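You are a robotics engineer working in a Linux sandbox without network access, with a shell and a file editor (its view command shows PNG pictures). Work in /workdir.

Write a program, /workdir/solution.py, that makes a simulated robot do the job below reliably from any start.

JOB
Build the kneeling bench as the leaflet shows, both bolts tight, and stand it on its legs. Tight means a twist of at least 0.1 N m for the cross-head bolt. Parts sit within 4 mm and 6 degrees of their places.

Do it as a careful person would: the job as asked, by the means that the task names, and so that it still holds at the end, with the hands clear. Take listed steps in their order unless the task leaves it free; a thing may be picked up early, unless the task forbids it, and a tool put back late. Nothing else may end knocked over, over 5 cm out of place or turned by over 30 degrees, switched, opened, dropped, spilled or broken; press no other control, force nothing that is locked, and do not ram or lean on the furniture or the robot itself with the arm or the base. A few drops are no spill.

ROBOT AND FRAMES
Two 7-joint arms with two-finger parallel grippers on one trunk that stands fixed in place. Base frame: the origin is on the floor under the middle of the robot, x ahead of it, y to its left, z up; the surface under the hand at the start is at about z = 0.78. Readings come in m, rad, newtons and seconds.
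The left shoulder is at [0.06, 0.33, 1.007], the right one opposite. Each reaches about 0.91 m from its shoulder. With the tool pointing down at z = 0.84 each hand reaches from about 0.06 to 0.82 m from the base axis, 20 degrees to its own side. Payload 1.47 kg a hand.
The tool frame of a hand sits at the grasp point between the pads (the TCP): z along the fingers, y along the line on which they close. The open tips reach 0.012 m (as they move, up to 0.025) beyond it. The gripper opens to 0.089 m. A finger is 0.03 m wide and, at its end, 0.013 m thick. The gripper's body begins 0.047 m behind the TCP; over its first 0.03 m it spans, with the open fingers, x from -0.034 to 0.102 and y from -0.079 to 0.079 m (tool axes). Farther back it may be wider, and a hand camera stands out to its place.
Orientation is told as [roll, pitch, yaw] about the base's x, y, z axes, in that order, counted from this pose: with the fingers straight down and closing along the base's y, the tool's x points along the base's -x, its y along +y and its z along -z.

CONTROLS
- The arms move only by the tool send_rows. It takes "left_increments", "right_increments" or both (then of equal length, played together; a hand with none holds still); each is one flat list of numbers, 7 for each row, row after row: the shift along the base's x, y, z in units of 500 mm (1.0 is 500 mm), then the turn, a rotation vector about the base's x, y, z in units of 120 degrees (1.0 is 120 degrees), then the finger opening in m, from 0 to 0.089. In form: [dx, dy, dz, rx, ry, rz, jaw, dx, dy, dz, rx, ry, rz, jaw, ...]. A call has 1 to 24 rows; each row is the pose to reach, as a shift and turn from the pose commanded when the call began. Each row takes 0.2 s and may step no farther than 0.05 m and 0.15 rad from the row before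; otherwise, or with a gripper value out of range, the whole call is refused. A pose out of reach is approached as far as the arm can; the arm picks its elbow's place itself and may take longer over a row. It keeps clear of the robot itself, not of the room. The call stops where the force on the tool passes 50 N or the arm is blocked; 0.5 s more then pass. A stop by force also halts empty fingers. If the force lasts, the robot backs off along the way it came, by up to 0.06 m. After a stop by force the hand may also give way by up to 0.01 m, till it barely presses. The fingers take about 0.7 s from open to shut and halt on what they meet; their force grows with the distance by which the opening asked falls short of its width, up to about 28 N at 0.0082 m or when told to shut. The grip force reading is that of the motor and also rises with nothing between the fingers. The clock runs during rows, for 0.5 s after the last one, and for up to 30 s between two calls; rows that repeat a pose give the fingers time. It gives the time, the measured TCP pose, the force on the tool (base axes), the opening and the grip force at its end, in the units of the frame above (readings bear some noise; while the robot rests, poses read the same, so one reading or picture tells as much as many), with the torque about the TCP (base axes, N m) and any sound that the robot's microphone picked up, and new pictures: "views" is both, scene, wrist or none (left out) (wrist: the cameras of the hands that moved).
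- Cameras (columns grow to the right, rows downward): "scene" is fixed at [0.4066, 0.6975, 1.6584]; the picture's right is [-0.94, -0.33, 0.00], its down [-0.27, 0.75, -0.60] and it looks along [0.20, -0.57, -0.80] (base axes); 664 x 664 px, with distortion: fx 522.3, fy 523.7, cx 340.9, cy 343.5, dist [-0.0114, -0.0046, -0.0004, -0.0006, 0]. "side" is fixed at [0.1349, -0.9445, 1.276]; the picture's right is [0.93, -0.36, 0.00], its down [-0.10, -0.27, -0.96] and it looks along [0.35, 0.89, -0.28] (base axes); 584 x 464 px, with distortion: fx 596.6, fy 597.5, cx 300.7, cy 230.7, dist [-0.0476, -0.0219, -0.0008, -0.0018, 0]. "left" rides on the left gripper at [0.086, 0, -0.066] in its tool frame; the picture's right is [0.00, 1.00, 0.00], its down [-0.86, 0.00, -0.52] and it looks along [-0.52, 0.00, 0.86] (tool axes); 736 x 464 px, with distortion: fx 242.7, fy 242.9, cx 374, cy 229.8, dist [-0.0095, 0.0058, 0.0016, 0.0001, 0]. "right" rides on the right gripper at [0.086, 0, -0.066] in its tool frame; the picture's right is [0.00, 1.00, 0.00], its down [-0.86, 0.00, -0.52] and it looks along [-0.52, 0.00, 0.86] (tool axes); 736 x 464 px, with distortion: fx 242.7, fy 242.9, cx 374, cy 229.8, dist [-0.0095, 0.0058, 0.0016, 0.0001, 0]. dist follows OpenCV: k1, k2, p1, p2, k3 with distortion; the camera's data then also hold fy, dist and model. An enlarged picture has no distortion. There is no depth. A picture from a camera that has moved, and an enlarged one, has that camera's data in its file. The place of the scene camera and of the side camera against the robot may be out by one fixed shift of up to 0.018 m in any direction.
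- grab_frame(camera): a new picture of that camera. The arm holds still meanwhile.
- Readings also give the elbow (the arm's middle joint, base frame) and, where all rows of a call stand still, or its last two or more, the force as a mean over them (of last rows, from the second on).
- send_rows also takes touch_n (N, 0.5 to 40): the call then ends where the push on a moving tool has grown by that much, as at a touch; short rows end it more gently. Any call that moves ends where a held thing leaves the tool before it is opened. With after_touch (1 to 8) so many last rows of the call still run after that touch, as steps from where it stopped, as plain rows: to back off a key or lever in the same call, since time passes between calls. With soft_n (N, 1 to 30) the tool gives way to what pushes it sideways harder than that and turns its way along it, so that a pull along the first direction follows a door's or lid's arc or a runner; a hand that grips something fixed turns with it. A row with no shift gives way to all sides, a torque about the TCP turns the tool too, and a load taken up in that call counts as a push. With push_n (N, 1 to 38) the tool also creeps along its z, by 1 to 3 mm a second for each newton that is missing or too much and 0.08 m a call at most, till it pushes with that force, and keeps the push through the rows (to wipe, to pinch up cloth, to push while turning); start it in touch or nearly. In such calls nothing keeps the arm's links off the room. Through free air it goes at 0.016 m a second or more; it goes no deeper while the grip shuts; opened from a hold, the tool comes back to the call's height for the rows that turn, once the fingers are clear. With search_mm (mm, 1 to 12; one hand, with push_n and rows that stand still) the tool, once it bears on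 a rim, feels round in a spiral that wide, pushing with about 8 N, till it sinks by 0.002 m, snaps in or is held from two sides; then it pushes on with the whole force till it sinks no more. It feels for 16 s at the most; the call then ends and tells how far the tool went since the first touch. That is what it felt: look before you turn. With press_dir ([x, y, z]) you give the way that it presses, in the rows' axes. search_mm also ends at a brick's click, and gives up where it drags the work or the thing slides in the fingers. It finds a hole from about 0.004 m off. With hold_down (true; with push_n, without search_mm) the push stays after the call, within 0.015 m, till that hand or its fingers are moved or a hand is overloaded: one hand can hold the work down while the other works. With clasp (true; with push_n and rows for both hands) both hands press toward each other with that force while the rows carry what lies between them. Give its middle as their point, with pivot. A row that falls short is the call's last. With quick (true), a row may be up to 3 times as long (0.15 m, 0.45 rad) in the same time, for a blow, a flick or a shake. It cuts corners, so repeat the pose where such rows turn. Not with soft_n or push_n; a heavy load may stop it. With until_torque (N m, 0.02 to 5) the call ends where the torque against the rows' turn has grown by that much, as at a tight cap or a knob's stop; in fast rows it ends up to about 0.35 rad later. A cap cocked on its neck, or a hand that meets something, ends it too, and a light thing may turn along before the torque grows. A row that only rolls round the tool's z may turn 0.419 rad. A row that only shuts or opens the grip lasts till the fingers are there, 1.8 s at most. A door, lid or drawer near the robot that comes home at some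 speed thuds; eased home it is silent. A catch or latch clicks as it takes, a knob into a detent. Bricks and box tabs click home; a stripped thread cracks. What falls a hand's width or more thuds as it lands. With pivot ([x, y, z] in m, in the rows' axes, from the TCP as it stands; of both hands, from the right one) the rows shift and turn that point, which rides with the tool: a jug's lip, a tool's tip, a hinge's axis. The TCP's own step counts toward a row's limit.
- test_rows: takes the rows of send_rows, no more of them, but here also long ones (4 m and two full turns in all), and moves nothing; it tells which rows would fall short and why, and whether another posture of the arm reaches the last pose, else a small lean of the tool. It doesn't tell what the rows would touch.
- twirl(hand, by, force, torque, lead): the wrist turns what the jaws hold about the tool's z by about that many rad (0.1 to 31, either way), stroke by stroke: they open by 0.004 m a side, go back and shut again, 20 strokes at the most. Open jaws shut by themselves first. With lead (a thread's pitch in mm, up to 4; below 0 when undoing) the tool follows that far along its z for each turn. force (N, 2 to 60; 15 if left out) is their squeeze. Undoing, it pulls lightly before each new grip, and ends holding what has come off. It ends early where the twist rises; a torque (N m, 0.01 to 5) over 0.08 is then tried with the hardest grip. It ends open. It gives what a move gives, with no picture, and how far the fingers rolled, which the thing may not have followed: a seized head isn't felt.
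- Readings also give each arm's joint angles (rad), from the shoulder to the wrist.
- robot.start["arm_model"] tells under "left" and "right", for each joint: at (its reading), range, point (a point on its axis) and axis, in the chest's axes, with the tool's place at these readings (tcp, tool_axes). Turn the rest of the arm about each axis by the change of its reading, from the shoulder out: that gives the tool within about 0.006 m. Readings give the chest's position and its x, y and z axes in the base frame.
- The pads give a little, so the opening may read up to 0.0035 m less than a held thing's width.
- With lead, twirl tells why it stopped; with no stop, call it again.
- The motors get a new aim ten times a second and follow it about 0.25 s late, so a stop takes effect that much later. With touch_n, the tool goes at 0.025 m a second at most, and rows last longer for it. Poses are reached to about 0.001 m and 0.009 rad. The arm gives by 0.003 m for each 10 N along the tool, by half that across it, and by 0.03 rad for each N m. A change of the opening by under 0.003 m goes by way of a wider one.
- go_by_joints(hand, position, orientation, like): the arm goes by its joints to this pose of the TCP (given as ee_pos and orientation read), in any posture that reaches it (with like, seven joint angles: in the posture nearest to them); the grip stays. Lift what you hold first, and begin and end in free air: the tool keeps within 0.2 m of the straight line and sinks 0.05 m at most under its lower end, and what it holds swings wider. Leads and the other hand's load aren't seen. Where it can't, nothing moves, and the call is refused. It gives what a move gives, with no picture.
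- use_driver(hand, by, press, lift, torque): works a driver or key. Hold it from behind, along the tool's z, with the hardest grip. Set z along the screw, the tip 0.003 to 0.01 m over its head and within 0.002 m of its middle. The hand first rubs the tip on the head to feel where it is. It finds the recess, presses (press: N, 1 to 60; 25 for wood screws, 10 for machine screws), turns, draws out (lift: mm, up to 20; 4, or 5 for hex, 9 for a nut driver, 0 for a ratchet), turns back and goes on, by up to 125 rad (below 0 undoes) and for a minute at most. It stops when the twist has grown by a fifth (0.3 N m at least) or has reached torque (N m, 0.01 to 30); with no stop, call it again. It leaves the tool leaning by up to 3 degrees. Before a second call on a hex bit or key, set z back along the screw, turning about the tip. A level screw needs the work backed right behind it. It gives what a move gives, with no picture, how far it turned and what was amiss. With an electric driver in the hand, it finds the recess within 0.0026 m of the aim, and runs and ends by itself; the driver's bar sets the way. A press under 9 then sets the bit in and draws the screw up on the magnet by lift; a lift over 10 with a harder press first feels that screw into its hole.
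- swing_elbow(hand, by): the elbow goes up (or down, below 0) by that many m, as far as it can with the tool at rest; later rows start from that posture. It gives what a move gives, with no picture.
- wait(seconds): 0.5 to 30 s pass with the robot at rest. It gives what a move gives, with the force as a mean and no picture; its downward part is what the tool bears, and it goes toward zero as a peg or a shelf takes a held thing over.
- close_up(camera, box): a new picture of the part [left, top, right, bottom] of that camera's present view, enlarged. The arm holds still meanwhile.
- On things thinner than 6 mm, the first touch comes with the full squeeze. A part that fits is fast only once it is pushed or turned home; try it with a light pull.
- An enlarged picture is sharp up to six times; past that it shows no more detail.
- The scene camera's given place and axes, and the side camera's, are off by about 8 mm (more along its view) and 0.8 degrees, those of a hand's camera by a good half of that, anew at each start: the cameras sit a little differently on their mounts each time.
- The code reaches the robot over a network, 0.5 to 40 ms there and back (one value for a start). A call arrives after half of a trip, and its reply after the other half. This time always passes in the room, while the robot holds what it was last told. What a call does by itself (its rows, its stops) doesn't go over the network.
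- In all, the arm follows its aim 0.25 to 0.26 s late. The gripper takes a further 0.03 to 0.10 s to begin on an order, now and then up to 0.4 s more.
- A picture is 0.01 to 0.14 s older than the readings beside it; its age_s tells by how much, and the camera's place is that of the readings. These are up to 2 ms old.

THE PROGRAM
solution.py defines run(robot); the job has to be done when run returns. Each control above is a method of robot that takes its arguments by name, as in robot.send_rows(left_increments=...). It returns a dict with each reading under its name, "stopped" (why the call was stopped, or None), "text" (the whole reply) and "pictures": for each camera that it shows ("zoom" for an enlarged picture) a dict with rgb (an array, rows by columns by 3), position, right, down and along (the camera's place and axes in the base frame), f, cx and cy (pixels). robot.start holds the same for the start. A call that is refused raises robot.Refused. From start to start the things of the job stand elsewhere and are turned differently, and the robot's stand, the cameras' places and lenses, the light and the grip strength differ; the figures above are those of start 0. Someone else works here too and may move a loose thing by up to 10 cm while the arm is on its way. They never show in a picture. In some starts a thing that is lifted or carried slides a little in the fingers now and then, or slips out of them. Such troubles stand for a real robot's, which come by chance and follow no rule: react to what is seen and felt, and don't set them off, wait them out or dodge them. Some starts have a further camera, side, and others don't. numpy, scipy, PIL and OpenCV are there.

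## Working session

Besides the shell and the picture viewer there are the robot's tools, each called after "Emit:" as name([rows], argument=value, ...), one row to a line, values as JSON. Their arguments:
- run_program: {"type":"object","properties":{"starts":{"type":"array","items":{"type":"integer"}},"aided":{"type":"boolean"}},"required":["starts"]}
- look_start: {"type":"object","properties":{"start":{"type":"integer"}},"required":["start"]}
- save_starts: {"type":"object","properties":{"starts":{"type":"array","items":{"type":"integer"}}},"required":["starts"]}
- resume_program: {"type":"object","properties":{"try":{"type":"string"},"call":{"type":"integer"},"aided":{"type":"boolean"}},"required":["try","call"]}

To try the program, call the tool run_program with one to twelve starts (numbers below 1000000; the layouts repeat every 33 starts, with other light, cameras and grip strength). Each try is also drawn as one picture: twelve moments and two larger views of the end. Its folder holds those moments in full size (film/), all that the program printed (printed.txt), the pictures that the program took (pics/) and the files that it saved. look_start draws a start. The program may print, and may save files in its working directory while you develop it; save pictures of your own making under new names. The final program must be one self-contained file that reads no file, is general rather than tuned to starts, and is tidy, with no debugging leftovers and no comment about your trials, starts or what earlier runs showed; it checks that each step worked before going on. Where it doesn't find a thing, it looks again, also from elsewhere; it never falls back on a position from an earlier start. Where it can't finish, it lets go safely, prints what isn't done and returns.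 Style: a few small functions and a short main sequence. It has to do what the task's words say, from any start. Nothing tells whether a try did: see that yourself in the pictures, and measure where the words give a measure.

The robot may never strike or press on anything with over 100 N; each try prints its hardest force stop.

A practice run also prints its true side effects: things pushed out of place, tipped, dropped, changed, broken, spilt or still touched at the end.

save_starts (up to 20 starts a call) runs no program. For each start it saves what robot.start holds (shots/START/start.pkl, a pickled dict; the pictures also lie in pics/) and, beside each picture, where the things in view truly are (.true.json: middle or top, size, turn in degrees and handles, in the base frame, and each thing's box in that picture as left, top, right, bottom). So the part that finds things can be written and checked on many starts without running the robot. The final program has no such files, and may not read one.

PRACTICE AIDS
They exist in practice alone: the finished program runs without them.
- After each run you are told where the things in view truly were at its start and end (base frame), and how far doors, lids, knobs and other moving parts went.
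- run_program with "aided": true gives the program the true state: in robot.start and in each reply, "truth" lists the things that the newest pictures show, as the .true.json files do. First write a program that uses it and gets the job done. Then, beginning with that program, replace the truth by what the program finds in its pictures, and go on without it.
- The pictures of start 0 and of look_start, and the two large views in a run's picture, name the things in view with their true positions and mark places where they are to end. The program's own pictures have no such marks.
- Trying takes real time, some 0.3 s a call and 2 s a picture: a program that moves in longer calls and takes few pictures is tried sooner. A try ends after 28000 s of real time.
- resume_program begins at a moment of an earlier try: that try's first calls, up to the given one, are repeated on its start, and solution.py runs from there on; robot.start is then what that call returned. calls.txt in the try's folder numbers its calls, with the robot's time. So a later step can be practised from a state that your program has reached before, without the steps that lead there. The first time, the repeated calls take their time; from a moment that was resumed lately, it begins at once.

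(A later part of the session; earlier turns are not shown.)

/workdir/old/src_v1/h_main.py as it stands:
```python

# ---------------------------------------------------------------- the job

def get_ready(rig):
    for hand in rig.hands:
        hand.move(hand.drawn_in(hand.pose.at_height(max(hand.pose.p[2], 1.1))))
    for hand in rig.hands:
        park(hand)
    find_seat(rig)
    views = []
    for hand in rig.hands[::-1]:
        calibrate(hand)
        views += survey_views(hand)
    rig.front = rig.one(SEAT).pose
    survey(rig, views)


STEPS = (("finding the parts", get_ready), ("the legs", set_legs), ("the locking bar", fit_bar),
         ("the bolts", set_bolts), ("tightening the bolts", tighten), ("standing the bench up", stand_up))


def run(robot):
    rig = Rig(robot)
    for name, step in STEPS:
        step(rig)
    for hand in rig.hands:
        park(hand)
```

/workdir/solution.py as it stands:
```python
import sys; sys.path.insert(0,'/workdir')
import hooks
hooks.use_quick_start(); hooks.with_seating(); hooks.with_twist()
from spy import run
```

```bash
cd /workdir && cat src/h_main.py hooks.py watch.py spy.py
```

```text
# ---------------------------------------------------------------- the job

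def get_ready(rig):
    if rig.driver_home is None:
        del rig.parts[1:]
        find_seat(rig)
        survey(rig)


def back_away(hand, keep=True):
    """Get a hand clear of the work; a part that it cannot keep is set down, and is then to be looked for."""
    rig, part = hand.rig, hand.held
    gripped = part and hand.opening > 0.004
    if gripped and keep and not part.lost and part.kind is not SEAT and not (part.kind is BAR and belongs(rig, part)):
        return
    if part:
        if gripped:
            hand.shift(-UP * 0.12, 0.025, touch_n=3)
        part.put(part.pose)
        part.lost = True
    if part or hand.pose.p[2] < TRAVEL:
        hand.grip(max(hand.jaw, hand.wide))
        with contextlib.suppress(Trouble):
            hand.move(hand.drawn_in(hand.pose @ Pose(-0.06 * UP), 0.005), 0.025, touch_n=10)


def recover(rig):
    """After a mishap: get the hands clear, and see anew where things are."""
    for hand in rig.hands:
        back_away(hand)
    if rig.driver_home is None:
        return
    for part in rig.parts:
        if part.lost:
            locate(rig, part)
    holding = [hand.held.kind for hand in rig.hands if hand.held]
    if rig.seat.pose.z[2] > 0.5 and holding in ([], [BAR]):
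        hand = min(rig.hands, key=lambda hand: length(rig.seat.middle - hand.shoulder) + bool(hand.held))
        inspect(hand, next((kind for kind in (BOLT, BAR) if rig.fitted(kind)), LEG))


def finish(rig):
    for hand in rig.hands:
        back_away(hand, keep=False)
    for hand in rig.hands:
        park(hand)


STEPS = (("finding the parts", get_ready), ("setting the legs", set_legs), ("fitting the locking bar", fit_bar),
         ("putting the bolts in", set_bolts), ("tightening the bolts", tighten), ("standing the bench up", stand_up))


def run(robot):
    rig, done = Rig(robot), 0
    for attempt in range(10):
        try:
            if attempt:
                recover(rig)
            for done, (_, step) in enumerate(STEPS):
                step(rig)
            print("The bench is built, its bolts are tight and it stands on its legs.")
            break
        except (Trouble, robot.Refused) as trouble:
            print(f"Trouble with {STEPS[done][0]}: {trouble}")
    else:
        print("Not done:", ", ".join(name for name, _ in STEPS[done:]))
    try:
        finish(rig)
    except (Trouble, robot.Refused) as trouble:
        print(f"The hands are not back at rest: {trouble}")
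import watch,spy,core,builtins,glob,os,re,random
from spy import *
START=int(re.search(r'start(\d+)',os.getcwd()).group(1)) if '/runs/' in os.getcwd() else 0
def quick_start(rig):
    f=[f for f in sorted(glob.glob(f'/workdir/runs/*_start{START}/rec/*survey*')) if os.getcwd() not in f][-1]
    for hand in rig.hands: hand.move(hand.drawn_in(hand.pose.at_height(max(hand.pose.p[2], 1.1))))
    set_state(rig,pickle.load(open(f,'rb'))['after'])
    for h in rig.hands:
        h.jaw=OPEN
        for k in range(3): h.look()
def use_quick_start():
    def get_ready(rig):
        if rig.driver_home is None: quick_start(rig)
    core.STEPS=(('finding',get_ready),)+core.STEPS[1:]
def drop(hand,poses):
    """opens the fingers during the last rows"""
    hand.follow(poses[:-2]); hand.jaw=hand.wide; hand.follow(poses[-2:]); hand.rig.call('wait',seconds=1.); hand.jaw=0; hand.follow([hand.pose])
def measure_twist(rig):
    hd=rig.one(HAND_DRIVER); bolts=rig.all(BOLT)
    plan=choose(rig,hd,[pinch(UP*.135,0,l,.027,.05) for l in (0,)],.075,*[upright_ways(b,flat(b.pose.p),.03) for b in bolts[:1]])
    if plan.hand is None: bolts=bolts[::-1]; plan=choose(rig,hd,[pinch(UP*.135,0,0,.027,.05)],.075,*[upright_ways(b,flat(b.pose.p),.03) for b in bolts[:1]])
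    h=plan.hand; h.jaw=.05; hd.put(plan.ways[0][0]); travel(h,hd.pose@plan.grip.pose+UP*.075); h.look()
    T=lambda n:[t for t in spy.SPY.truth if t['name']==n]
    hd.put(Pose(at_height(T('cross screwdriver')[0]['centre'],DRIVER_TIP),hd.pose.R)); home=hd.pose
    close_on(h,hd,plan.grip); h.shift(UP*.085)
    for b in bolts:
        goal=flat(b.pose.p+UP*.03,heading(plan.ways[1][0].x))
        if strain(h,[goal@hd.local.inv],.05,h.obstacles(hd))==np.inf: continue
        travel(h,goal@hd.local.inv); h.look()
        tb=true_of(b); td=T('cross screwdriver')[0]
        h.settle(h.pose+(at_height(np.subtract(tb['centre'],td['centre']),0)-UP*.022)); h.shift(-UP*.02,.02,touch_n=3); out=[]; y0=tb['yaw']; a0=tool_yaw(h.pose)
        m0=None
        for k in range(22):
            h.follow([h.pose.turned(-UP*.03*(j+1),h.pose.p) for j in range(4)],push_n=18); r=rig.reading; h.look(); m=r[h.side+'_moment'][2]; d=(y0-true_of(b)['yaw'])%360
            log('tw',np.degrees(wrap(a0-tool_yaw(h.pose))).round(),d,r[h.side+'_moment'],h.pose.p[2]); out.append(f"{d:.0f}/{m:.2f}")
            if 12<d<180: break
        builtins.print('twist bolt deg/Nm',*out[-5:])
        h.shift(UP*.035,.04)
    raise watch.Abort()
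    travel(h,(home+UP*.08)@hd.local.inv); h.settle((home+UP*.07)@hd.local.inv); h.move(home@hd.local.inv,.025,touch_n=4); let_go(h,home,None,UP*.075)
def with_twist():
    S=list(core.STEPS); done=[]
    def step(rig):
        if not done:
            done.append(1)
            try: measure_twist(rig)
            except (AttributeError,TypeError,IndexError) as e: builtins.print('twist hook',repr(e))
    S.insert(5,('twist',step)); core.STEPS=tuple(S)
def collect(rig):
    rnd=random.Random(START); seat=rig.seat
    def one(part,grips,rise,lift,places):
        ways=[w for p in places for w in upright_ways(part,seat.pose@p,.04)]
        plan=choose(rig,part,grips,rise,ways)
        if plan.hand is None: return log('no plan',part.kind.name)
        h=plan.hand; part.put(plan.ways[0][0]); h.jaw=plan.grip.jaw; travel(h,part.pose@plan.grip.pose+UP*rise); h.look()
        t=true_of(part); part.put(part.pose+at_height(t['centre']-part.pose@CENTRE[part.kind.name],0))
        close_on(h,part,plan.grip); h.shift(UP*lift,.05)
        poses=route(h,plan.ways[1][0]@part.local.inv); drop(h,poses[:max(3,round(len(poses)*rnd.uniform(.25,1)))])
        core.back_away(h); area=flat(part.middle,heading(rig.front.x)); views=[]; TT=[]
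        for s in ((.08,0),(-.08,0),(0,.08),(0,-.08)):
            views+=look_down(rig,area@[*s,0]); TT+=spy.SPY.truth
        TT+=rig.robot.grab_frame(camera='scene')['truth']; TT=watch.newest(TT)
        record('drop',rig,h,part,views,None,TT)
        others=[p.pose@CENTRE[p.kind.name] for p in rig.all(part.kind) if p is not part]
        t=[t for t in TT if t['name']==NAMES[part.kind.name] and all(length(o-t['centre'])>.012 for o in others)]
        if not t: builtins.print(part.kind.name,'gone'); rig.parts[:]=[p for p in rig.parts if not p.goes_with(part)]; return
        t=t[0]; builtins.print(part.kind.name,'from',(seat.pose.inv@part.middle).round(2),'to',(seat.pose.inv@t['centre']).round(3),t['tilt'])
        R=turn(UP*np.radians(t['yaw']))@turn((X if part.kind is LEG else Y)*np.radians(t['tilt']))
        if part.kind is LEG and t['tilt']>30: part.kind=LEG._replace(boxes=[box(.11,.11,.02)]); part.put(flat(t['centre']))
        elif part.kind is DRIVER: pass
        else: part.put(Pose(t['centre']-R@CENTRE[part.kind.name],R))
        part.lost=False
    if START%2:
        keep=core.moves
        def moves(*a): yield next(keep(*a))
        core.moves=moves; set_legs(rig)
    jobs=[(b,BOLT_GRIPS,.05,.03,[Pose(i+UP*.078)]) for b,i in zip(rig.all(BOLT),INSERTS)]
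    legs=[(l,LEG_GRIPS,.075,.031,[Pose(s+UP*.042) for s in SLOTS[::1-2*k] if all(length(s-o.local.p)>.03 for o in rig.fitted(LEG))][:1]) for k,l in enumerate(rig.all(LEG)) if not l.fitted]
    bar=[(rig.one(BAR),bar_grips((0,-.04,-.08,-.11,-.135),(0,np.pi),(0,.2,-.2)),.06,.025,[flat([0,.035,.034],1.)])]
    drv=[(rig.one(DRIVER),DRIVER_GRIPS,.075,.085,[Pose(i+UP*.068) for i in INSERTS])]
    for j in jobs+(bar+legs if START%3 else legs+bar)+drv:
        try: one(*j)
        except (Trouble,TypeError) as e:
            builtins.print('skip',j[0].kind.name,str(e)[:60])
            for h in rig.hands: core.back_away(h,keep=False)
    raise watch.Abort()
def with_collect():
    core.STEPS=(core.STEPS[0],('collect',collect))
def with_ladder():
    old=core.lean_on; n=[0]
    def lean(h):
        n[0]+=1; rig=h.rig; b=min(rig.all(BOLT),key=lambda b:length(b.pose.p-h.held.pose.p))
        def yaw():
            h.look(); return (true_of(b) or {'yaw':np.nan})['yaw']
        s=old(h); y0=yaw(); out=[]
        ladder={0:(11,13,13,15,15,18,18,22),1:(16,16,16,20,20,25)}[(n[0]+START)%2]
        for p in ladder:
            r=rig.call('send_rows',**h.rows([h.pose]*5),push_n=p,press_dir=list(-UP))
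            out.append(f"{p}:{wrap(np.radians(y0-yaw()))*57.3:.0f}/{r[h.side+'_moment'][2]:.2f}"+('!'+re.sub(r'\D','',r['stopped'][30:75]) if r['stopped'] else ''))
        builtins.print('ladder',*out)
        return s
    core.lean_on=lean
def with_seating():
    old=core.lean_on
    def lean(h):
        rig=h.rig; R=rig.robot
        def tp():
            T=R.grab_frame(camera=h.side)['truth']; b=min([t for t in T if 'bolt' in t['name']],key=lambda t:length(np.subtract(t['centre'][:2],h.pose.p[:2])))
            return b['yaw'],[t.get('now') for t in T if 'shaft' in t['name']]
        def row(tag): y,s=tp(); log('EXP',tag,f'z {h.pose.p[2]:.4f} yaw {np.degrees(tool_yaw(h.pose)):.0f} F',h.read('force').round(1),'M',h.read('moment'),y,s,str(rig.reading["stopped"])[30:60]); return y
        row('start'); s=old(h); y0=row('run')
        h.shift(UP*.005,.03); h.shift(-UP*.01,.01,touch_n=2); row('touch'); m=[]
        for k in range(12):
            rig.call('send_rows',**h.rows([h.pose.turned(-UP*.045*(j+1),h.held.pose.p) for j in range(4)]),push_n=3.5,press_dir=list(-UP),until_torque=.12); y1=row(k); m.append(h.read('moment')[2])
            if rig.reading['stopped'] or m[-1]>.09: break
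        for p in (14,):
            rig.call('send_rows',**h.rows([h.pose]*5),push_n=p,press_dir=list(-UP)); y2=row(p)
        builtins.print('seat',len(m),max(m),y0,y1,y2)
        h.shift(UP*.006,.03)
        return s
    core.lean_on=lean
"""logging-only wrappers round the perception"""
import spy,core,builtins
from spy import *
STACK=[]
old_look=Hand.look
def look(self,*a,**k):
    v=old_look(self,*a,**k)
    for s in STACK: s['views'].append(v); s['truth']=list(spy.SPY.truth)+s['truth']
    return v
Hand.look=look
old_fit=core.fit
def fit_(*a,**k):
    m,q,n=old_fit(*a,**k)
    if STACK: STACK[-1]['q'].append(round(float(q),2))
    return m,q,n
core.fit=fit_
def newest(T):
    out=[]
    for t in T:
        if not any(o['name']==t['name'] and length(np.subtract(o['centre'],t['centre']))<.02 for o in out): out.append(t)
    return out
def watch(name,tag,get,limit=2.5):
    f=getattr(core,name)
    def g(*a,**k):
        hand=a[0] if isinstance(a[0],Hand) else None; rig=hand.rig if hand else a[0]
        s=dict(views=[v for x in a if isinstance(x,list) for v in x],truth=list(spy.SPY.truth) if any(isinstance(x,list) for x in a) else [],q=[]); b=state(rig); STACK.append(s)
        was={p:p.pose for p in rig.parts}; parts=get(*a) if name not in('survey','find_seat') else None
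        try: return f(*a,**k)
        finally:
            STACK.pop(); T=newest(s['truth']); parts=get(*a) if parts is None else parts
            record(tag,rig,hand,parts[0] if parts and name!='survey' else None,s['views'],b,T)
            for p in parts:
                d=miss(p,T); mv=length(p.pose@CENTRE[p.kind.name]-was[p]@CENTRE[p.kind.name])*1000 if p in was else 0
                line=f"{tag} {p.kind.name} moved {mv:.1f} {err(p,T)} q {s['q'][:2]} max {max(s['q'],default=0)}"
                log(f'#{spy.SPY.k}',line,'fitted' if p.fitted else '')
                if d is not None and length(d)>limit: print(f'#{spy.SPY.k}',line[:95])
    setattr(core,name,g)
watch('find_seat','findseat',lambda rig:rig.all(SEAT))
watch('survey','survey',lambda rig:[p for p in rig.parts if p.kind.name in NAMES],3)
watch('sight','sight',lambda h,p:[p])
watch('sight_held','held',lambda h:[h.held] if h.held else [],3.5)
watch('sight_seat','seat',lambda h,*a:[h.rig.seat])
watch('inspect','inspect',lambda h,k=None:h.rig.fitted(k)+[h.rig.seat],3)
watch('seat_stays','stays',lambda h,*a:[h.rig.seat])
watch('sight_bit','bit',lambda h:[h.held],3)
watch('sight_bolt','bolt',lambda h,b:[b,h.held],3)
watch('locate','locate',lambda rig,p,*a:[p],0)
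trace('lower_leg','close_on','let_go','insert','drive','lean_on','roll_bench','relay','recover','back_away','put_driver_back')

TROUBLES=[0]; T0=time.time(); LIMIT=[4,2600]
class Abort(Exception): pass
def print_(*a):
    builtins.print(*[str(x)[:130] for x in a]); log('PRINT',*a); TROUBLES[0]+=1
    if sys.exc_info()[1]:
        log([f.name for f in traceback.extract_tb(sys.exc_info()[2]) if f.name!='g'])
        if TROUBLES[0]>=LIMIT[0] or time.time()-T0>LIMIT[1]: raise Abort()
core.print=print_
old_raise=Hand.raise_elbow
def raise_elbow(h):
    n,e,p=spy.SPY.n,h.read('elbow'),h.pose; old_raise(h)
    if spy.SPY.n>n: log('  elbow',h.side,e,h.read('elbow'),'tool moved',length(h.pose.p-p.p).round(4),h.rig.reading['stopped'])
Hand.raise_elbow=raise_elbow
"""development wrapper: logs calls, keeps the truth, records what the perception saw"""
import os,sys,pickle,time,copy,traceback
import numpy as np, cv2
import core
from core import *
np.set_printoptions(precision=4,suppress=True,linewidth=220)
LOG=open('log.txt','w') if '/runs/' in os.getcwd() else sys.stdout
NAMES={'seat':'bench seat','leg':'bench leg','locking bar':'locking bar','bolt':'cross-head bolt','electric driver':'electric cross screwdriver'}
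CENTRE={'seat':[0,0,-.01],'leg':[0,0,.087],'locking bar':[0,0,0],'bolt':[0,0,-.0195],'electric driver':[0,0,.153]}
class Spy:
    def __init__(s,robot):
        s._r=robot; s.start=robot.start; s.truth=robot.start.get('truth',[]); s.all=list(s.truth); s.n=0; s.t=0; s.Refused=robot.Refused; s.views=[]; s.k=0
    def __getattr__(s,name):
        f=getattr(s._r,name)
        def call(**kw):
            r=f(**kw); s.n+=1; s.t=r.get('time_s',s.t)
            if r.get('pictures'): s.truth=r.get('truth',[]); s.all+=s.truth
            if name=='send_rows':
                h='left' if 'left_increments' in kw else 'right'
                ex=[l[:150] for l in r['text'].split('\n') if not l.startswith(('left_','right_','chest','time_s','left joints','right joints','stops so far','truth','hardest press'))]
                ex=[l.replace("the force on the tool changed by as much as was asked",'touch')[:60] if 'as much as was' in l else l for l in ex]
                if ex or 'push_n' in kw or 'touch_n' in kw:
                    log('    ',h[0],{k:v for k,v in kw.items() if 'incr' not in k and k!='press_dir'},r[h+'_ee_pos'],'F',r.get(h+'_mean force',r[h+'_force']),'M',r[h+'_moment'],'jaw',r[h+'_opening'],*ex)
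            if name=='test_rows' and 'every row' not in r['text']: log('     test',r['text'][:170].replace('\n',' '))
            return r
        return call
SPY=None
def log(*a): print(f'{SPY.n:3d} {SPY.t:5.1f}' if SPY else '',*a,file=LOG,flush=True)
def true_of(part,truth=None):
    c=part.pose@CENTRE[part.kind.name]
    T=[t for t in (SPY.truth if truth is None else truth) if t['name']==NAMES[part.kind.name]]
    return min(T,key=lambda t:length(np.array(t['centre'])-c),default=None)
def miss(part,truth=None):
    t=true_of(part,truth); return None if t is None else (part.pose@CENTRE[part.kind.name]-t['centre'])*1000
def err(part,truth=None):
    t=true_of(part,truth)
    return 'unseen' if t is None else f"err {np.round(miss(part,truth),1)} yaw {np.degrees(heading(part.pose.x)):.1f}/{t['yaw']} tilt {np.degrees(np.arccos(min(1,part.pose.z[2]))):.1f}/{t['tilt']}"
def state(rig):
    idx=lambda c: None if c is None else c.side if isinstance(c,Hand) else rig.parts.index(c)
    P=lambda q: q and (q.p,q.R)
    return dict(parts=[(p.kind.name,p.local.p,p.local.R,idx(p.carrier)) for p in rig.parts],lost=[p.lost for p in rig.parts],
                reading={k:v for k,v in rig.reading.items() if k not in('pictures','truth','text','arm_model')},tight=[idx(p) for p in rig.tight],
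                hands={h.side:(h.fix.copy(),h.jaw) for h in rig.hands},wide=[h.wide for h in rig.hands],front=P(rig.front),home=P(rig.driver_home))
def pack(v):
    d=dict(v.__dict__); d={k:d[k] for k in('rgb','mounted','f','centre','dist','size','camera','in_front')}
    d['rgb']=cv2.imencode('.png',d['rgb'],[cv2.IMWRITE_PNG_COMPRESSION,1])[1]
    for k in('mounted','camera'): d[k]=(d[k].p,d[k].R)
    return d
def record(kind,rig,hand,part,views,before=None,truth=None,**extra):
    os.makedirs('rec',exist_ok=True); SPY.k+=1
    pickle.dump(dict(kind=kind,side=hand and hand.side,part=part and rig.parts.index(part),views=[pack(v) for v in views],state=before or state(rig),after=state(rig),truth=SPY.truth if truth is None else truth,call=SPY.n,**extra),
                open(f"rec/{SPY.k:03d}_{kind}_{part.kind.name.split()[-1] if part else ''}.pkl",'wb'))
def trace(*names):
    for name in names:
        def wrap_(f,name=name):
            def g(*a,**k):
                try: return f(*a,**k)
                finally: log(name,*[x.side if isinstance(x,Hand) else x.kind.name for x in a if isinstance(x,(Hand,Part))],*[f'{x.pose.p} lean {np.arccos(min(1,-x.pose.z[2])):.2f} roll {x.roll(x.pose):.1f} q7 {x.read("joint angles")[6]:.1f} jaw {x.opening}' for x in a[:1] if isinstance(x,Hand)])
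            return g
        setattr(core,name,wrap_(getattr(core,name)))
def run(robot):
    global SPY
    SPY=Spy(robot); t=time.time()
    try: core.run(SPY); log('END')
    except Exception as e:
        log('FAIL',traceback.format_exc()[-1500:]); print('FAIL',repr(e),[f.name for f in traceback.extract_tb(e.__traceback__)][2:])
    print(f'sim {SPY.t:.0f} real {time.time()-t:.0f}')
KINDS={k.name:k for k in vars(core).values() if isinstance(k,Kind)}
def set_state(rig,st):
    rig.parts=[Part(KINDS[n],Pose(p,R)) for n,p,R,c in st['parts']]
    for part,(n,p,R,c) in zip(rig.parts,st['parts']):
        part.carrier=None if c is None else rig.hands[c=='right'] if isinstance(c,str) else rig.parts[c]
    for h in rig.hands: h.fix,h.jaw=st['hands'][h.side]
    for h,w in zip(rig.hands,st.get('wide',())): h.wide=w
    for p,l in zip(rig.parts,st.get('lost',())): p.lost=l
    rig.tight=[rig.parts[i] for i in st.get('tight',())]
    if st.get('front'): rig.front=Pose(*st['front'])
    if st.get('home'): rig.driver_home=Pose(*st['home'])
def resume(robot,rec,which='after'):
    global SPY
    import glob
    start=dict(robot.start)
    if 'left_ee_pos' not in start: start=dict(robot.wait(seconds=.5))
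    start['pictures']={c:robot.grab_frame(camera=c)['pictures'][c] for c in('left','right')}
    SPY=Spy(robot); SPY.start=start; rig=Rig(SPY)
    set_state(rig,pickle.load(open(glob.glob('/workdir/runs/'+rec+'*')[0],'rb'))[which])
    return rig
```

```bash
cd /workdir && grep -l use_driver runs/*/calls.txt | head -30; grep -h -i -A3 "driver" runs/00[0-9]*/printed.txt | head -60; ls old; ls runs | tr '\n' ' '
```

```text
runs/015_start6/calls.txt
runs/016_start6/calls.txt
runs/017_start6/calls.txt
runs/019_start6/calls.txt
runs/021_start6/calls.txt
a_core.py
b_ring.py
dev_v2
src_1644
src_v1
src_v2
002_start0 003_start0 004_start0 005_start0 006_start0 007_start0 007_start1 007_start14 007_start15 007_start2 007_start5 007_start6 007_start8 008_start6 009_start6 010_start6 011_start6 012_start6 013_start6 014_start6 015_start6 016_start6 017_start6 018_start6 019_start6 020_start6 021_start6 022_start1 022_start6 023_start6 024_start6 025_start6 026_start6 027_start10 027_start2 027_start3 027_start6 028_start0 028_start1 028_start11 028_start4 028_start5 028_start7 028_start8 028_start9 029_start11 030_start11 031_start11 032_start12 032_start13 032_start14 032_start15 032_start16 032_start17 032_start18 032_start19 033_start16 034_start18 034_start19 034_start3 034_start6 035_start18 035_start19 035_start3 035_start33 035_start34 035_start35 035_start37 035_start38 035_start40 035_start6 036_start34 037_start67 037_start68 037_start71 037_start73 037_start83 037_start85 038_start3 038_start33 038_start40 038_start6 038_start68 038_start71 038_start73 038_start85 039_start3 039_start6 039_start73 040_start73 041_start3 041_start37 041_start73 
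```

View /workdir/start0/pics/000_scene.png

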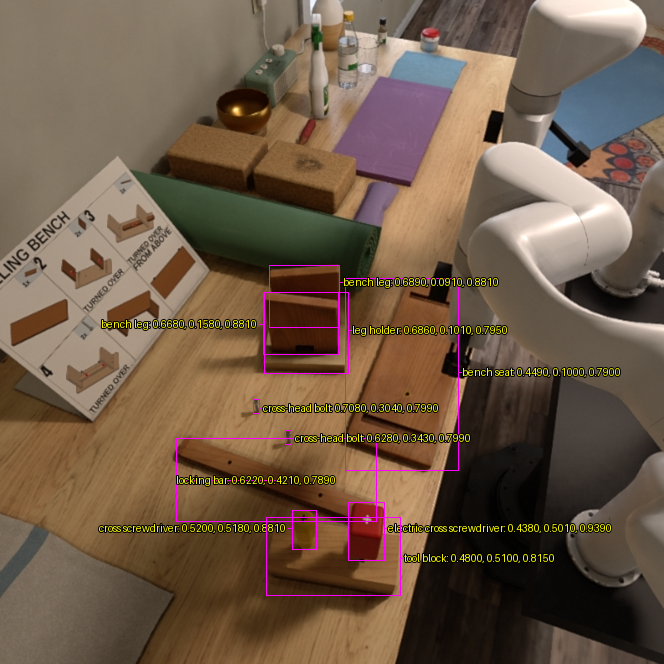

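```bash
cd /workdir && for r in 015 016 017 019 021; do echo == $r; grep -n use_driver runs/${r}_start6/calls.txt | cut -c1-200; cat runs/${r}_start6/printed.txt | tail -25 | cut -c1-330; ls runs/${r}_start6; done
```

```text
== 015
295:295 456.1 s use_driver
300:300 522.9 s use_driver
305:305 555.5 s use_driver
309:309 578.1 s use_driver
313:313 601.5 s use_driver
calls.txt
film.png
log.txt
printed.txt
solution.py
== 016
206:206 314.6 s use_driver
211:211 375.4 s use_driver
calls.txt
film.png
log.txt
printed.txt
solution.py
== 017
198:198 297.2 s use_driver
203:203 352.6 s use_driver
208:208 377.4 s use_driver
calls.txt
film.png
log.txt
printed.txt
solution.py
== 019
198:198 285.1 s use_driver
203:203 336.6 s use_driver
208:208 363.3 s use_driver
Traceback (most recent call last):
  File "solution.py", line 20, in run
    swing(h,seat,grip,0,np.radians(92)); zoom(rig,'side',seat.p,200)
    ~~~~~^^^^^^^^^^^^^^^^^^^^^^^^^^^^^^
  File "solution.py", line 12, in swing
    s=h.follow(P[k:k+6]); show(h,'swing'); truth(h.rig,'seat')
  File "/workdir/core.py", line 216, in follow
    reply = self.rig.call("send_rows", **self.rows(poses[:count]), **options)
  File "/workdir/core.py", line 281, in call
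    self.reading = getattr(self.robot, name)(**arguments)
                   ~~~~~~~~~~~~~~~~~~~~~~~~~^^^^^^^^^^^^^
Refused: row 1 steps farther than a row can; nothing moved
calls.txt
film.png
log.txt
printed.txt
solution.py
== 021
198:198 297.2 s use_driver
203:203 352.6 s use_driver
208:208 377.4 s use_driver
calls.txt
film.png
log.txt
printed.txt
solution.py
```

```bash
cd /workdir && grep -h " tw " runs/041_start3/log.txt runs/041_start73/log.txt | cut -c1-120 | head -70; cat t_hd2.py
```

```text
439 534.1 tw 7.0 0.0 [0.18, 0.22, -0.01] 0.9896
441 535.5 tw 14.0 0.0 [0.24, 0.24, 0.04] 0.9889
443 536.8 tw 20.0 0.0 [0.31, 0.33, 0.11] 0.9888
445 538.1 tw 27.0 4.0 [0.0, 0.37, 0.35] 0.9887
447 539.5 tw 34.0 11.0 [-0.05, 0.42, 0.41] 0.9887
449 540.8 tw 41.0 18.0 [-0.08, 0.43, 0.45] 0.9887
457 550.1 tw 7.0 0.0 [-0.24, 0.13, -0.01] 0.9894
459 551.5 tw 14.0 0.0 [-0.46, -0.14, -0.01] 0.9888
461 552.8 tw 21.0 0.0 [0.17, 0.17, -0.01] 0.9886
463 554.1 tw 28.0 0.0 [-0.29, 0.17, 0.0] 0.9887
465 555.5 tw 34.0 0.0 [-0.37, 0.22, 0.0] 0.9887
467 556.8 tw 41.0 0.0 [-0.42, 0.34, 0.01] 0.9887
469 558.1 tw 48.0 0.0 [-0.41, 0.37, 0.02] 0.9886
471 559.5 tw 55.0 0.0 [0.25, 0.13, 0.01] 0.9882
473 560.8 tw 62.0 0.0 [-0.22, 0.51, 0.06] 0.9878
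475 562.1 tw 69.0 359.0 [-0.02, 0.63, -0.03] 0.9874
477 563.5 tw 76.0 358.0 [0.12, 0.65, 0.1] 0.9867
479 564.8 tw 82.0 0.0 [0.06, 0.78, 0.09] 0.9865
481 566.1 tw 89.0 6.0 [0.12, 0.76, 0.2] 0.9865
483 567.5 tw 96.0 12.0 [0.2, 0.73, 0.27] 0.9864
485 568.9 tw 102.0 19.0 [0.37, 0.61, 0.35] 0.9863
from fake import *
for n in range(20):
    f=Fake(n); rig=Rig(f); f.rig=rig
    rig.parts+=surveyed(n) or surveyed(n+33) or surveyed(n+66) or complete([p for p in map(from_truth,{(t['name'],tuple(np.round(t['centre'],2))):t for t in things(n)}.values()) if p])
    d=rig.one(DRIVER); rig.parts.append(Part(BIT,d.pose)); seat=rig.seat
    for l,s in zip(rig.all(LEG),SLOTS): l.put(seat.pose@Pose(s),seat)
    rig.one(BAR).put(seat.pose@bar_rests(1,0),seat)
    for b,i in zip(rig.all(BOLT),INSERTS): b.put(seat.pose@Pose(i+UP*BOLT_LOOSE),seat)
    hd=rig.one(HAND_DRIVER); out=[]
    for h in rig.hands:
        for lean in (0,.1,.2,.3,.4,.5):
            g=pinch(UP*.13,0,lean,.027,.05,-.028*lean); ob=h.obstacles(hd)
            if any(strain(h,[p@g.pose for p in w],.05,ob)<np.inf for w in upright_ways(hd,hd.pose,.075)):
                k=[sum(strain(h,[w[0]@g.pose],.03,ob)<np.inf for w in upright_ways(hd,flat(b.pose.p+UP*.01),0))*15 for b in rig.all(BOLT)]
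                out.append(f'{h.side[0]} {lean} {k}'); break
    print(n,seat.pose.p[:2].round(2),hd.pose.p[:2].round(2),d.pose.p[:2].round(2),out)
```

```bash
cd /workdir && for r in 015 016 017 021; do echo == $r; grep -i -B1 -A2 "turned\|amiss\|recess" runs/${r}_start6/log.txt | cut -c1-420 | head -16; done; grep -n "use_driver" -B8 -A8 runs/015_start6/solution.py old/*/* old/*.py 2>/dev/null | cut -c1-200 | head -60
```

```text
== 015
   TRUTH [('iver', [0.361, -0.022, 0.933], -68.0, 1), ('iver', [0.36, 0.415, 0.939], 1.0, 0)]
drv 0.1 l 456.1 [0.3668, -0.0091, 0.9914] [-0.009, 0.028, -0.045] F [0.4, 0.2, -0.4] M [-0.01, 0.01, -0.02] jaw 0.0268 27.7 q [ 0.8 -0.   0.1  2.   0.   1.2 -2.4] turned: 1.937
[([0.361, -0.023, 0.812], -161.0)]
drv 0.15 l 522.9 [0.3709, -0.0184, 0.9921] [-0.002, 0.026, -0.051] F [0.0, 0.3, -0.3] M [-0.01, 0.0, 0.01] jaw 0.0268 28.2 q [ 0.6 -0.   0.2  2.   0.   1.2 -2.4] turned: 1.937
[([0.36, -0.023, 0.812], -161.0)]
drv 0.2 l 555.5 [0.3601, -0.0193, 0.988] [0.002, 0.024, 1.648] F [-0.6, -0.4, 0.0] M [-0.01, 0.09, -0.01] jaw 0.0268 28.3 q [ 0.6 -0.1  0.3  2.   0.   1.1 -0.7] turned: 0.332 stopped: the twist has grown
[([0.36, -0.023, 0.812], -175.0)]
drv 0.3 l 578.1 [0.3596, -0.0192, 0.9882] [-0.007, 0.026, 1.389] F [0.5, 0.0, -0.6] M [0.02, -0.02, 0.01] jaw 0.0268 27.6 q [ 0.6 -0.1  0.3  2.1  0.   1.1 -0.9] turned: 0.908 stopped: the twist has grown
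[([0.36, -0.023, 0.812], 171.0)]
drv 0.5 l 601.5 [0.3607, -0.0194, 0.9879] [-0.011, 0.028, 0.988] F [-0.6, 0.4, 0.0] M [-0.01, 0.01, 0.04] jaw 0.0268 28.0 q [ 0.5 -0.1  0.3  2.   0.   1.1 -1.3] turned: 0.908 stopped: the twist has grown
[([0.36, -0.023, 0.812], 152.0)]
== 016
[([0.361, -0.023, 0.818], 177.0, 0), ([0.361, -0.023, 0.997], 1.0, 0)]
drv l 314.6 [0.3602, -0.0238, 1.011] [-0.008, 0.009, 1.59] F [0.5, -1.0, -4.9] M [-0.07, -0.05, 0.01] jaw 0.0418 27.6 q [ 1.2 -0.1 -0.3  2.  -0.   1.2 -0.7] turned: 0.0 stopped: it turns freely and follows no thread
[([0.361, -0.023, 0.812], 173.0, 0), ([0.36, -0.024, 0.982], 1.0, 1)]
drv l 375.4 [0.3582, -0.0227, 1.0038] [-0.011, 0.014, 1.586] F [-1.2, 0.5, -2.9] M [-0.03, 0.01, -0.04] jaw 0.0418 28.5 q [ 1.1 -0.1 -0.3  2.  -0.   1.2 -0.7] turned: 0.0 stopped: it turns freely and follows no thread
[([0.36, -0.022, 0.812], 171.0, 0), ([0.359, -0.022, 0.983], 1.0, 1)]
back l 389.2 [0.3591, 0.4157, 0.9732] [0.0, 0.007, 1.587] F [0.4, -1.9, -4.3] M [-0.2, 0.0, 0.04] jaw 0.0418 27.6 q [ 0.8 -0.9 -0.8  2.5 -0.6  1.4 -1.2]
== 017
[([0.361, -0.023, 0.818], 177.0, 0), ([0.36, -0.022, 0.996], 1.0, 0), ([0.359, -0.022, 0.892], 0.1, None)]
drv l 297.2 [0.3596, -0.0226, 1.0043] [0.0, 0.011, -3.122] F [0.4, -0.3, -3.1] M [-0.01, -0.01, 0.01] jaw 0.042 27.5 q [ 0.7 -0.1  0.1  2.  -0.   1.2  0.9] turned: 0.0 stopped: it turns freely and follows no thread
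[([0.361, -0.023, 0.812], -179.0, 0), ([0.359, -0.022, 0.984], 1.0, 0), ([0.36, -0.022, 0.88], -5501.1, None)]
drv l 352.6 [0.3619, -0.0214, 1.0041] [0.005, 0.0, -3.117] F [0.5, 0.0, -3.0] M [-0.02, 0.01, -0.03] jaw 0.042 28.1 q [ 0.7 -0.   0.2  2.   0.   1.2  0.9] stops so far: 1, the hardest at 50 N stopped: the force on the tool passed its limit at 50 N (the readings are from after the stop); the commanded pose is now the measured one turned: 0.0 stopped: it turns freely and follows no thread
[([0.36, -0.022, 0.812], 178.0, 0), ([0.361, -0.021, 0.984], 1.0, 1), ([0.36, -0.022, 0.88], -9737.8, None)]
drv l 377.4 [0.3601, -0.0224, 1.0035] [-0.005, 0.003, -3.124] F [0.5, 0.4, -3.4] M [-0.01, 0.0, -0.02] jaw 0.042 28.6 q [ 0.7 -0.   0.2  2.   0.   1.2  0.9] stops so far: 2, the hardest at 50 N stopped: the force on the tool passed its limit at 50 N (the readings are from after the stop); the commanded pose is now the measured one turned: 0.0
[([0.359, -0.022, 0.812], 178.0, 0), ([0.359, -0.022, 0.983], 1.0, 0), ([0.359, -0.022, 0.879], -10793.0, None)]
back l 393.5 [0.3598, 0.4161, 0.9596] [0.0, 0.002, -3.126] F [-0.4, 0.2, -1.9] M [-0.03, 0.0, 0.0] jaw 0.042 28.1 q [ 0.4 -0.7 -0.6  2.6 -0.4  1.2  0.1] stops so far: 2, the hardest at 50 N stopped in row 17 (left hand): touch
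== 021
runs/015_start6/solution.py-25-        elif tq>.13: break
runs/015_start6/solution.py-26-        back()
runs/015_start6/solution.py-27-    R.grip(.02); R.look(H,.02); R.shift(UP*.2); park(R)
runs/015_start6/solution.py-28-    D=np.array([.443,.417,.976])
runs/015_start6/solution.py-29-    d=tool_down(D-UP*.03,0); L.jaw=.05; go(L,d,1.1); L.look(); L.grip(0); show(L,'driver'); L.shift(UP*.2,.1)
runs/015_start6/solution.py-30-    T=truth(rig,'cross screwdriver')
runs/015_start6/solution.py-31-    a=tool_down(H+UP*(.004+.16+.006),-1.2); L.move(a.at_height(1.15),spin=L.spin_to(a)); L.move(a,.1); L.settle(a); L.look(H,.03); T=truth(rig,'cross screwdriver'); zoom
runs/015_start6/solution.py-32-    for tq in (.1,.15,.2,.3,.5):
runs/015_start6/solution.py:33:        rig.call('use_driver',hand='left',by=3.,press=10.,lift=4.,torque=tq); show(L,f'drv {tq}'); log(tp()); L.aim=L.pose
runs/015_start6/solution.py-34-        L.shift(UP*.008,.03); L.move(a,.05,spin=L.spin_to(a))
```

```bash
cd /workdir && cat fake.py | head -70; OMP_NUM_THREADS=1 python t_hd2.py; cat recs.py t_a.py
```

```text
"""kinematic dry run of the planner on saved layouts"""
import sys,pickle,time,traceback
import numpy as np, core
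from core import *
from lay import things
from scipy.spatial.transform import Rotation as Ro
def from_truth(t):
    n=t['name']; c=np.array(t['centre']); y=np.radians(t.get('yaw',0))
    if n=='bench seat':
        y=y if np.sin(y)>0 else y+np.pi
        return Part(SEAT,flat(at_height(c,SEAT_TOP),y))
    if n=='bench leg': return Part(LEG,flat(at_height(c,LEG_FOOT),y+np.pi))
    if n=='locking bar': return Part(BAR,flat(at_height(c,TABLE+.009),y))
    if n=='cross-head bolt': return Part(BOLT,flat(at_height(c,TABLE+.039),0))
    if n=='electric cross screwdriver': return Part(DRIVER,flat(at_height(c,DRIVER_TIP),y))
    if n=='cross screwdriver': return Part(HAND_DRIVER,flat(at_height(c,DRIVER_TIP),y))
    if n=='tool block': return Part(TOOL_BLOCK,flat(at_height(c,TABLE),y))
    if n=='leg holder': return Part(HOLDER,flat(at_height(c,TABLE),y))
def complete(parts):
    k=lambda K:[p for p in parts if p.kind is K]
    seat=k(SEAT)[0].pose
    if not k(DRIVER): parts+= [Part(DRIVER,(seat@flat([.36,0,0])).at_height(DRIVER_TIP)),Part(HAND_DRIVER,(seat@flat([.36,-.083,0])).at_height(DRIVER_TIP))]
    if not k(TOOL_BLOCK):
        a,b=k(DRIVER)[0].pose.p,k(HAND_DRIVER)[0].pose.p; parts.append(Part(TOOL_BLOCK,flat(at_height((a+b)/2,TABLE),heading(b-a))))
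    if not k(HOLDER):
        a,b=sorted(k(LEG),key=lambda l:-(l.pose.p@seat.x)); d=unit(b.pose.p-a.pose.p); parts.append(Part(HOLDER,flat(at_height(a.pose.p+.06*d,TABLE),heading(d))))
    return parts
class Fake:
    def __init__(s,n):
        s.start=pickle.load(open(f'shots/{n}/start.pkl','rb')); s.r=dict(s.start); s.t=0; s.calls=0; s.trace=[]
    def send_rows(s,touch_n=None,push_n=None,press_dir=None,**kw):
        for h in s.rig.hands:
            inc=kw.get(h.side+'_increments')
            if inc is None: continue
            inc=np.reshape(inc,(-1,7)); assert len(inc)<=24
            P=h.pose; prev=P
            for r in inc:
                Q=Pose(P.p+r[:3]*.5,turn(r[3:6]*np.radians(120))@P.R)
                assert length(Q.p-prev.p)<=.05 and length(turn_vector(Q.R@prev.R.T))<=.15,('step',length(Q.p-prev.p)); prev=Q
                assert h.spare_reach(Q)>-.003,('reach',h.side,Q.p)
                s.trace.append((h.side,Q))
            s.r=dict(s.r); s.r[h.side+'_ee_pos']=list(Q.p); s.r[h.side+'_orientation']=list(Ro.from_matrix(Q.R@DOWNWARD).as_euler('xyz'))
            s.r[h.side+'_opening']=r[6] if r[6]>0 else s.width
            q=list(s.r[h.side+'_joint angles']); q[6]=h.sign*h.roll(Q); s.r[h.side+'_joint angles']=q
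            s.t+=len(inc)*.2+.5; s.calls+=1
        s.r['stopped']=None; s.r['text']=''
        return s.r
    def test_rows(s,**kw): return {'text':'every row is in reach'}
def surveyed(n):
    import glob,spy
    for f in sorted(glob.glob(f'/workdir/runs/*_start{n}/rec/*survey*'))[::-1]:
        P=[Part(spy.KINDS[k],Pose(p,R)) for k,p,R,c in pickle.load(open(f,'rb'))['after']['parts'][1:] if k!='bit']
        if len(P)==11: return P
def dry(n,parts=None,verbose=True,prepare=None):
    f=Fake(n); rig=Rig(f); f.rig=rig; out=[]
    rig.parts+=parts or surveyed(n) or complete([p for p in map(from_truth,{(t['name'],tuple(np.round(t['centre'],2))):t for t in things(n)}.values()) if p])
    d=rig.one(DRIVER); rig.parts.append(Part(BIT,d.pose)); rig.one(BIT).put(d.pose,d); rig.driver_home=d.pose
    for name in 'sight sight_held sight_seat'.split(): setattr(core,name,lambda *a:None)
    core.Hand.look=lambda *a:None
    core.Hand.raise_elbow=lambda s:None; core.refit=lambda *a,**k:1.; core.seat_stays=lambda h:True; core.find_in_bench=lambda *a:True; core.sight_bit=lambda h:0; core.meeting=lambda v,f,near,l:near
    def sight_bolt(hand,bolt):
        tool=hand.pose
        for side in (-.035,.035,0): hand.move(tool+side*tool.y)
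        bolt.put(bolt.pose.at_height(SEAT_TOP+BOLT_TIGHT),rig.seat)
    core.sight_bolt=sight_bolt
    def close_on(hand,part,grip):
        f.width=grip.width; P=part.pose@grip.pose
        out.append(f"{part.kind.name[:3]}:{hand.side[0]} ln{np.arccos(min(1,-P.z[2])):.2f} r{hand.roll(P):.1f} s{hand.spare_reach(P)*1000:.0f}")
        old(hand,part,grip)
    old=dry.close_on; core.close_on=close_on
0 [0.45 0.1 ] [0.52 0.52] [0.44 0.5 ] ['l 0 [np.int64(300), np.int64(300)]']
1 [ 0.31 -0.18] [0.43 0.17] [0.35 0.17] ['l 0 [np.int64(300), np.int64(315)]', 'r 0 [np.int64(315), np.int64(315)]']
2 [0.33 0.02] [0.44 0.39] [0.36 0.41] ['l 0 [np.int64(315), np.int64(300)]']
3 [0.39 0.02] [0.51 0.42] [0.43 0.45] ['l 0 [np.int64(300), np.int64(315)]']
4 [0.52 0.07] [0.65 0.42] [0.57 0.43] ['l 0 [np.int64(300), np.int64(300)]']
5 [0.37 0.05] [0.42 0.36] [0.34 0.35] ['l 0 [np.int64(315), np.int64(315)]']
6 [0.37 0.06] [0.44 0.42] [0.36 0.41] ['l 0 [np.int64(315), np.int64(315)]']
7 [0.45 0.09] [0.63 0.49] [0.55 0.47] ['l 0 [np.int64(300), np.int64(300)]']
8 [0.34 0.02] [0.42 0.39] [0.34 0.41] ['l 0 [np.int64(300), np.int64(300)]']
9 [0.44 0.11] [0.5  0.45] [0.44 0.4 ] ['l 0 [np.int64(300), np.int64(300)]']
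10 [0.46 0.09] [0.58 0.47] [0.51 0.44] ['l 0 [np.int64(300), np.int64(300)]']
11 [0.38 0.16] [0.42 0.52] [0.34 0.51] ['l 0 [np.int64(300), np.int64(315)]']
12 [0.37 0.03] [0.45 0.41] [0.37 0.38] ['l 0 [np.int64(300), np.int64(315)]']
13 [0.42 0.16] [0.46 0.5 ] [0.39 0.45] ['l 0 [np.int64(300), np.int64(315)]']
14 [ 0.37 -0.06] [0.41 0.33] [0.33 0.36] ['l 0 [np.int64(315), np.int64(315)]', 'r 0.4 [np.int64(285), np.int64(300)]']
15 [0.33 0.02] [0.44 0.43] [0.37 0.38] ['l 0 [np.int64(300), np.int64(315)]']
16 [0.48 0.12] [0.52 0.5 ] [0.44 0.52] ['l 0 [np.int64(300), np.int64(315)]']
17 [ 0.32 -0.18] [0.37 0.2 ] [0.29 0.18] ['l 0 [np.int64(300), np.int64(315)]', 'r 0 [np.int64(315), np.int64(315)]']
18 [ 0.4  -0.06] [0.44 0.37] [0.37 0.34] ['l 0 [np.int64(300), np.int64(315)]']
19 [ 0.46 -0.33] [ 0.8  -0.11] [ 0.75 -0.05] []
"""offline access to recorded views"""
import glob,pickle,cv2,numpy as np,core
from core import *
import spy
def unpack(d):
    v=View.__new__(View); v.__dict__.update(d); v.rgb=cv2.imdecode(d['rgb'],1); v.mounted=Pose(*d['mounted']); v.camera=Pose(*d['camera']); return v
class Still:
    def __init__(s): s.start=pickle.load(open('/workdir/shots/0/start.pkl','rb'))
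_still=Still()
def load(f,after=False):
    r=pickle.load(open(f,'rb')); rig=Rig(_still); st=r['after' if after else 'state']; rig.reading=st['reading']; spy.set_state(rig,st)
    r['views']=[unpack(v) for v in r['views']]; r['rig']=rig; r['hand']=r['side'] and rig.hands[r['side']=='right']; r['part']=r['part'] and rig.parts[r['part']]; r['file']=f
    return r
def files(pat,runs='02[78]'): return sorted(glob.glob(f'/workdir/runs/{runs}'+('' if 'start' in runs else '*')+f'/rec/*{pat}*'))
_load=load
def load(f,after=False):
    r=_load(f,after); h=r['hand']
    for v in r['views']:
        v.rig=r['rig']
        if not hasattr(v,'in_front'):
            if h is not None and r['kind']!='cal': v.in_front=h.boxes(h.pose,h.opening)
            else:
                P=v.mounted@r['rig'].hands[0].mount.inv; v.in_front=placed(gripper_boxes(OPEN),P)
    return r
def draw(view,parts,motion=Pose(),col=(0,255,255),im=None,up=1):
    if im is None: im=cv2.resize(view.rgb[...,::-1],None,fx=up,fy=up,interpolation=cv2.INTER_CUBIC)
    for part in parts:
        o=[p.boxes for p in view.rig.parts[1:] if p not in parts]+[np.zeros((0,4,3))]
        P,_=silhouette(view,part,motion,np.concatenate(o))
        for q in view.pixels(P): cv2.circle(im,tuple(np.round((q+.5)*up-.5).astype(int)),1,col,-1)
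    return im
def terr(r,pose=None):
    part=r['part']; pose=pose or part.pose; c=pose@spy.CENTRE[part.kind.name]
    T=[t for t in r['truth'] if t['name']==spy.NAMES[part.kind.name]]
    t=min(T,key=lambda t:length(np.array(t['centre'])-c)); per=180/max(1,part.kind.turns/2)
    return (c-t['centre'])*1000,(np.degrees(heading(pose.x))-t['yaw']+per/2)%per-per/2,t
np.set_printoptions(precision=2,suppress=True,linewidth=200)
from recs import *
from mont import mont
import sys
ims=[]
for a in sys.argv[3:]:
    s,n,*k=a.split(':'); r=load(files(n+'_*','*_start'+s)[-1]); p=r['part']
    for v in ([r['views'][int(k[0])]] if k else r['views']):
        im=np.uint8(255*(v.rgb[...,::-1]/255.)**.6).copy(); ims.append(draw(v,[p],im=im))
mont(ims,cols=int(sys.argv[2]),w=int(sys.argv[1]))
```

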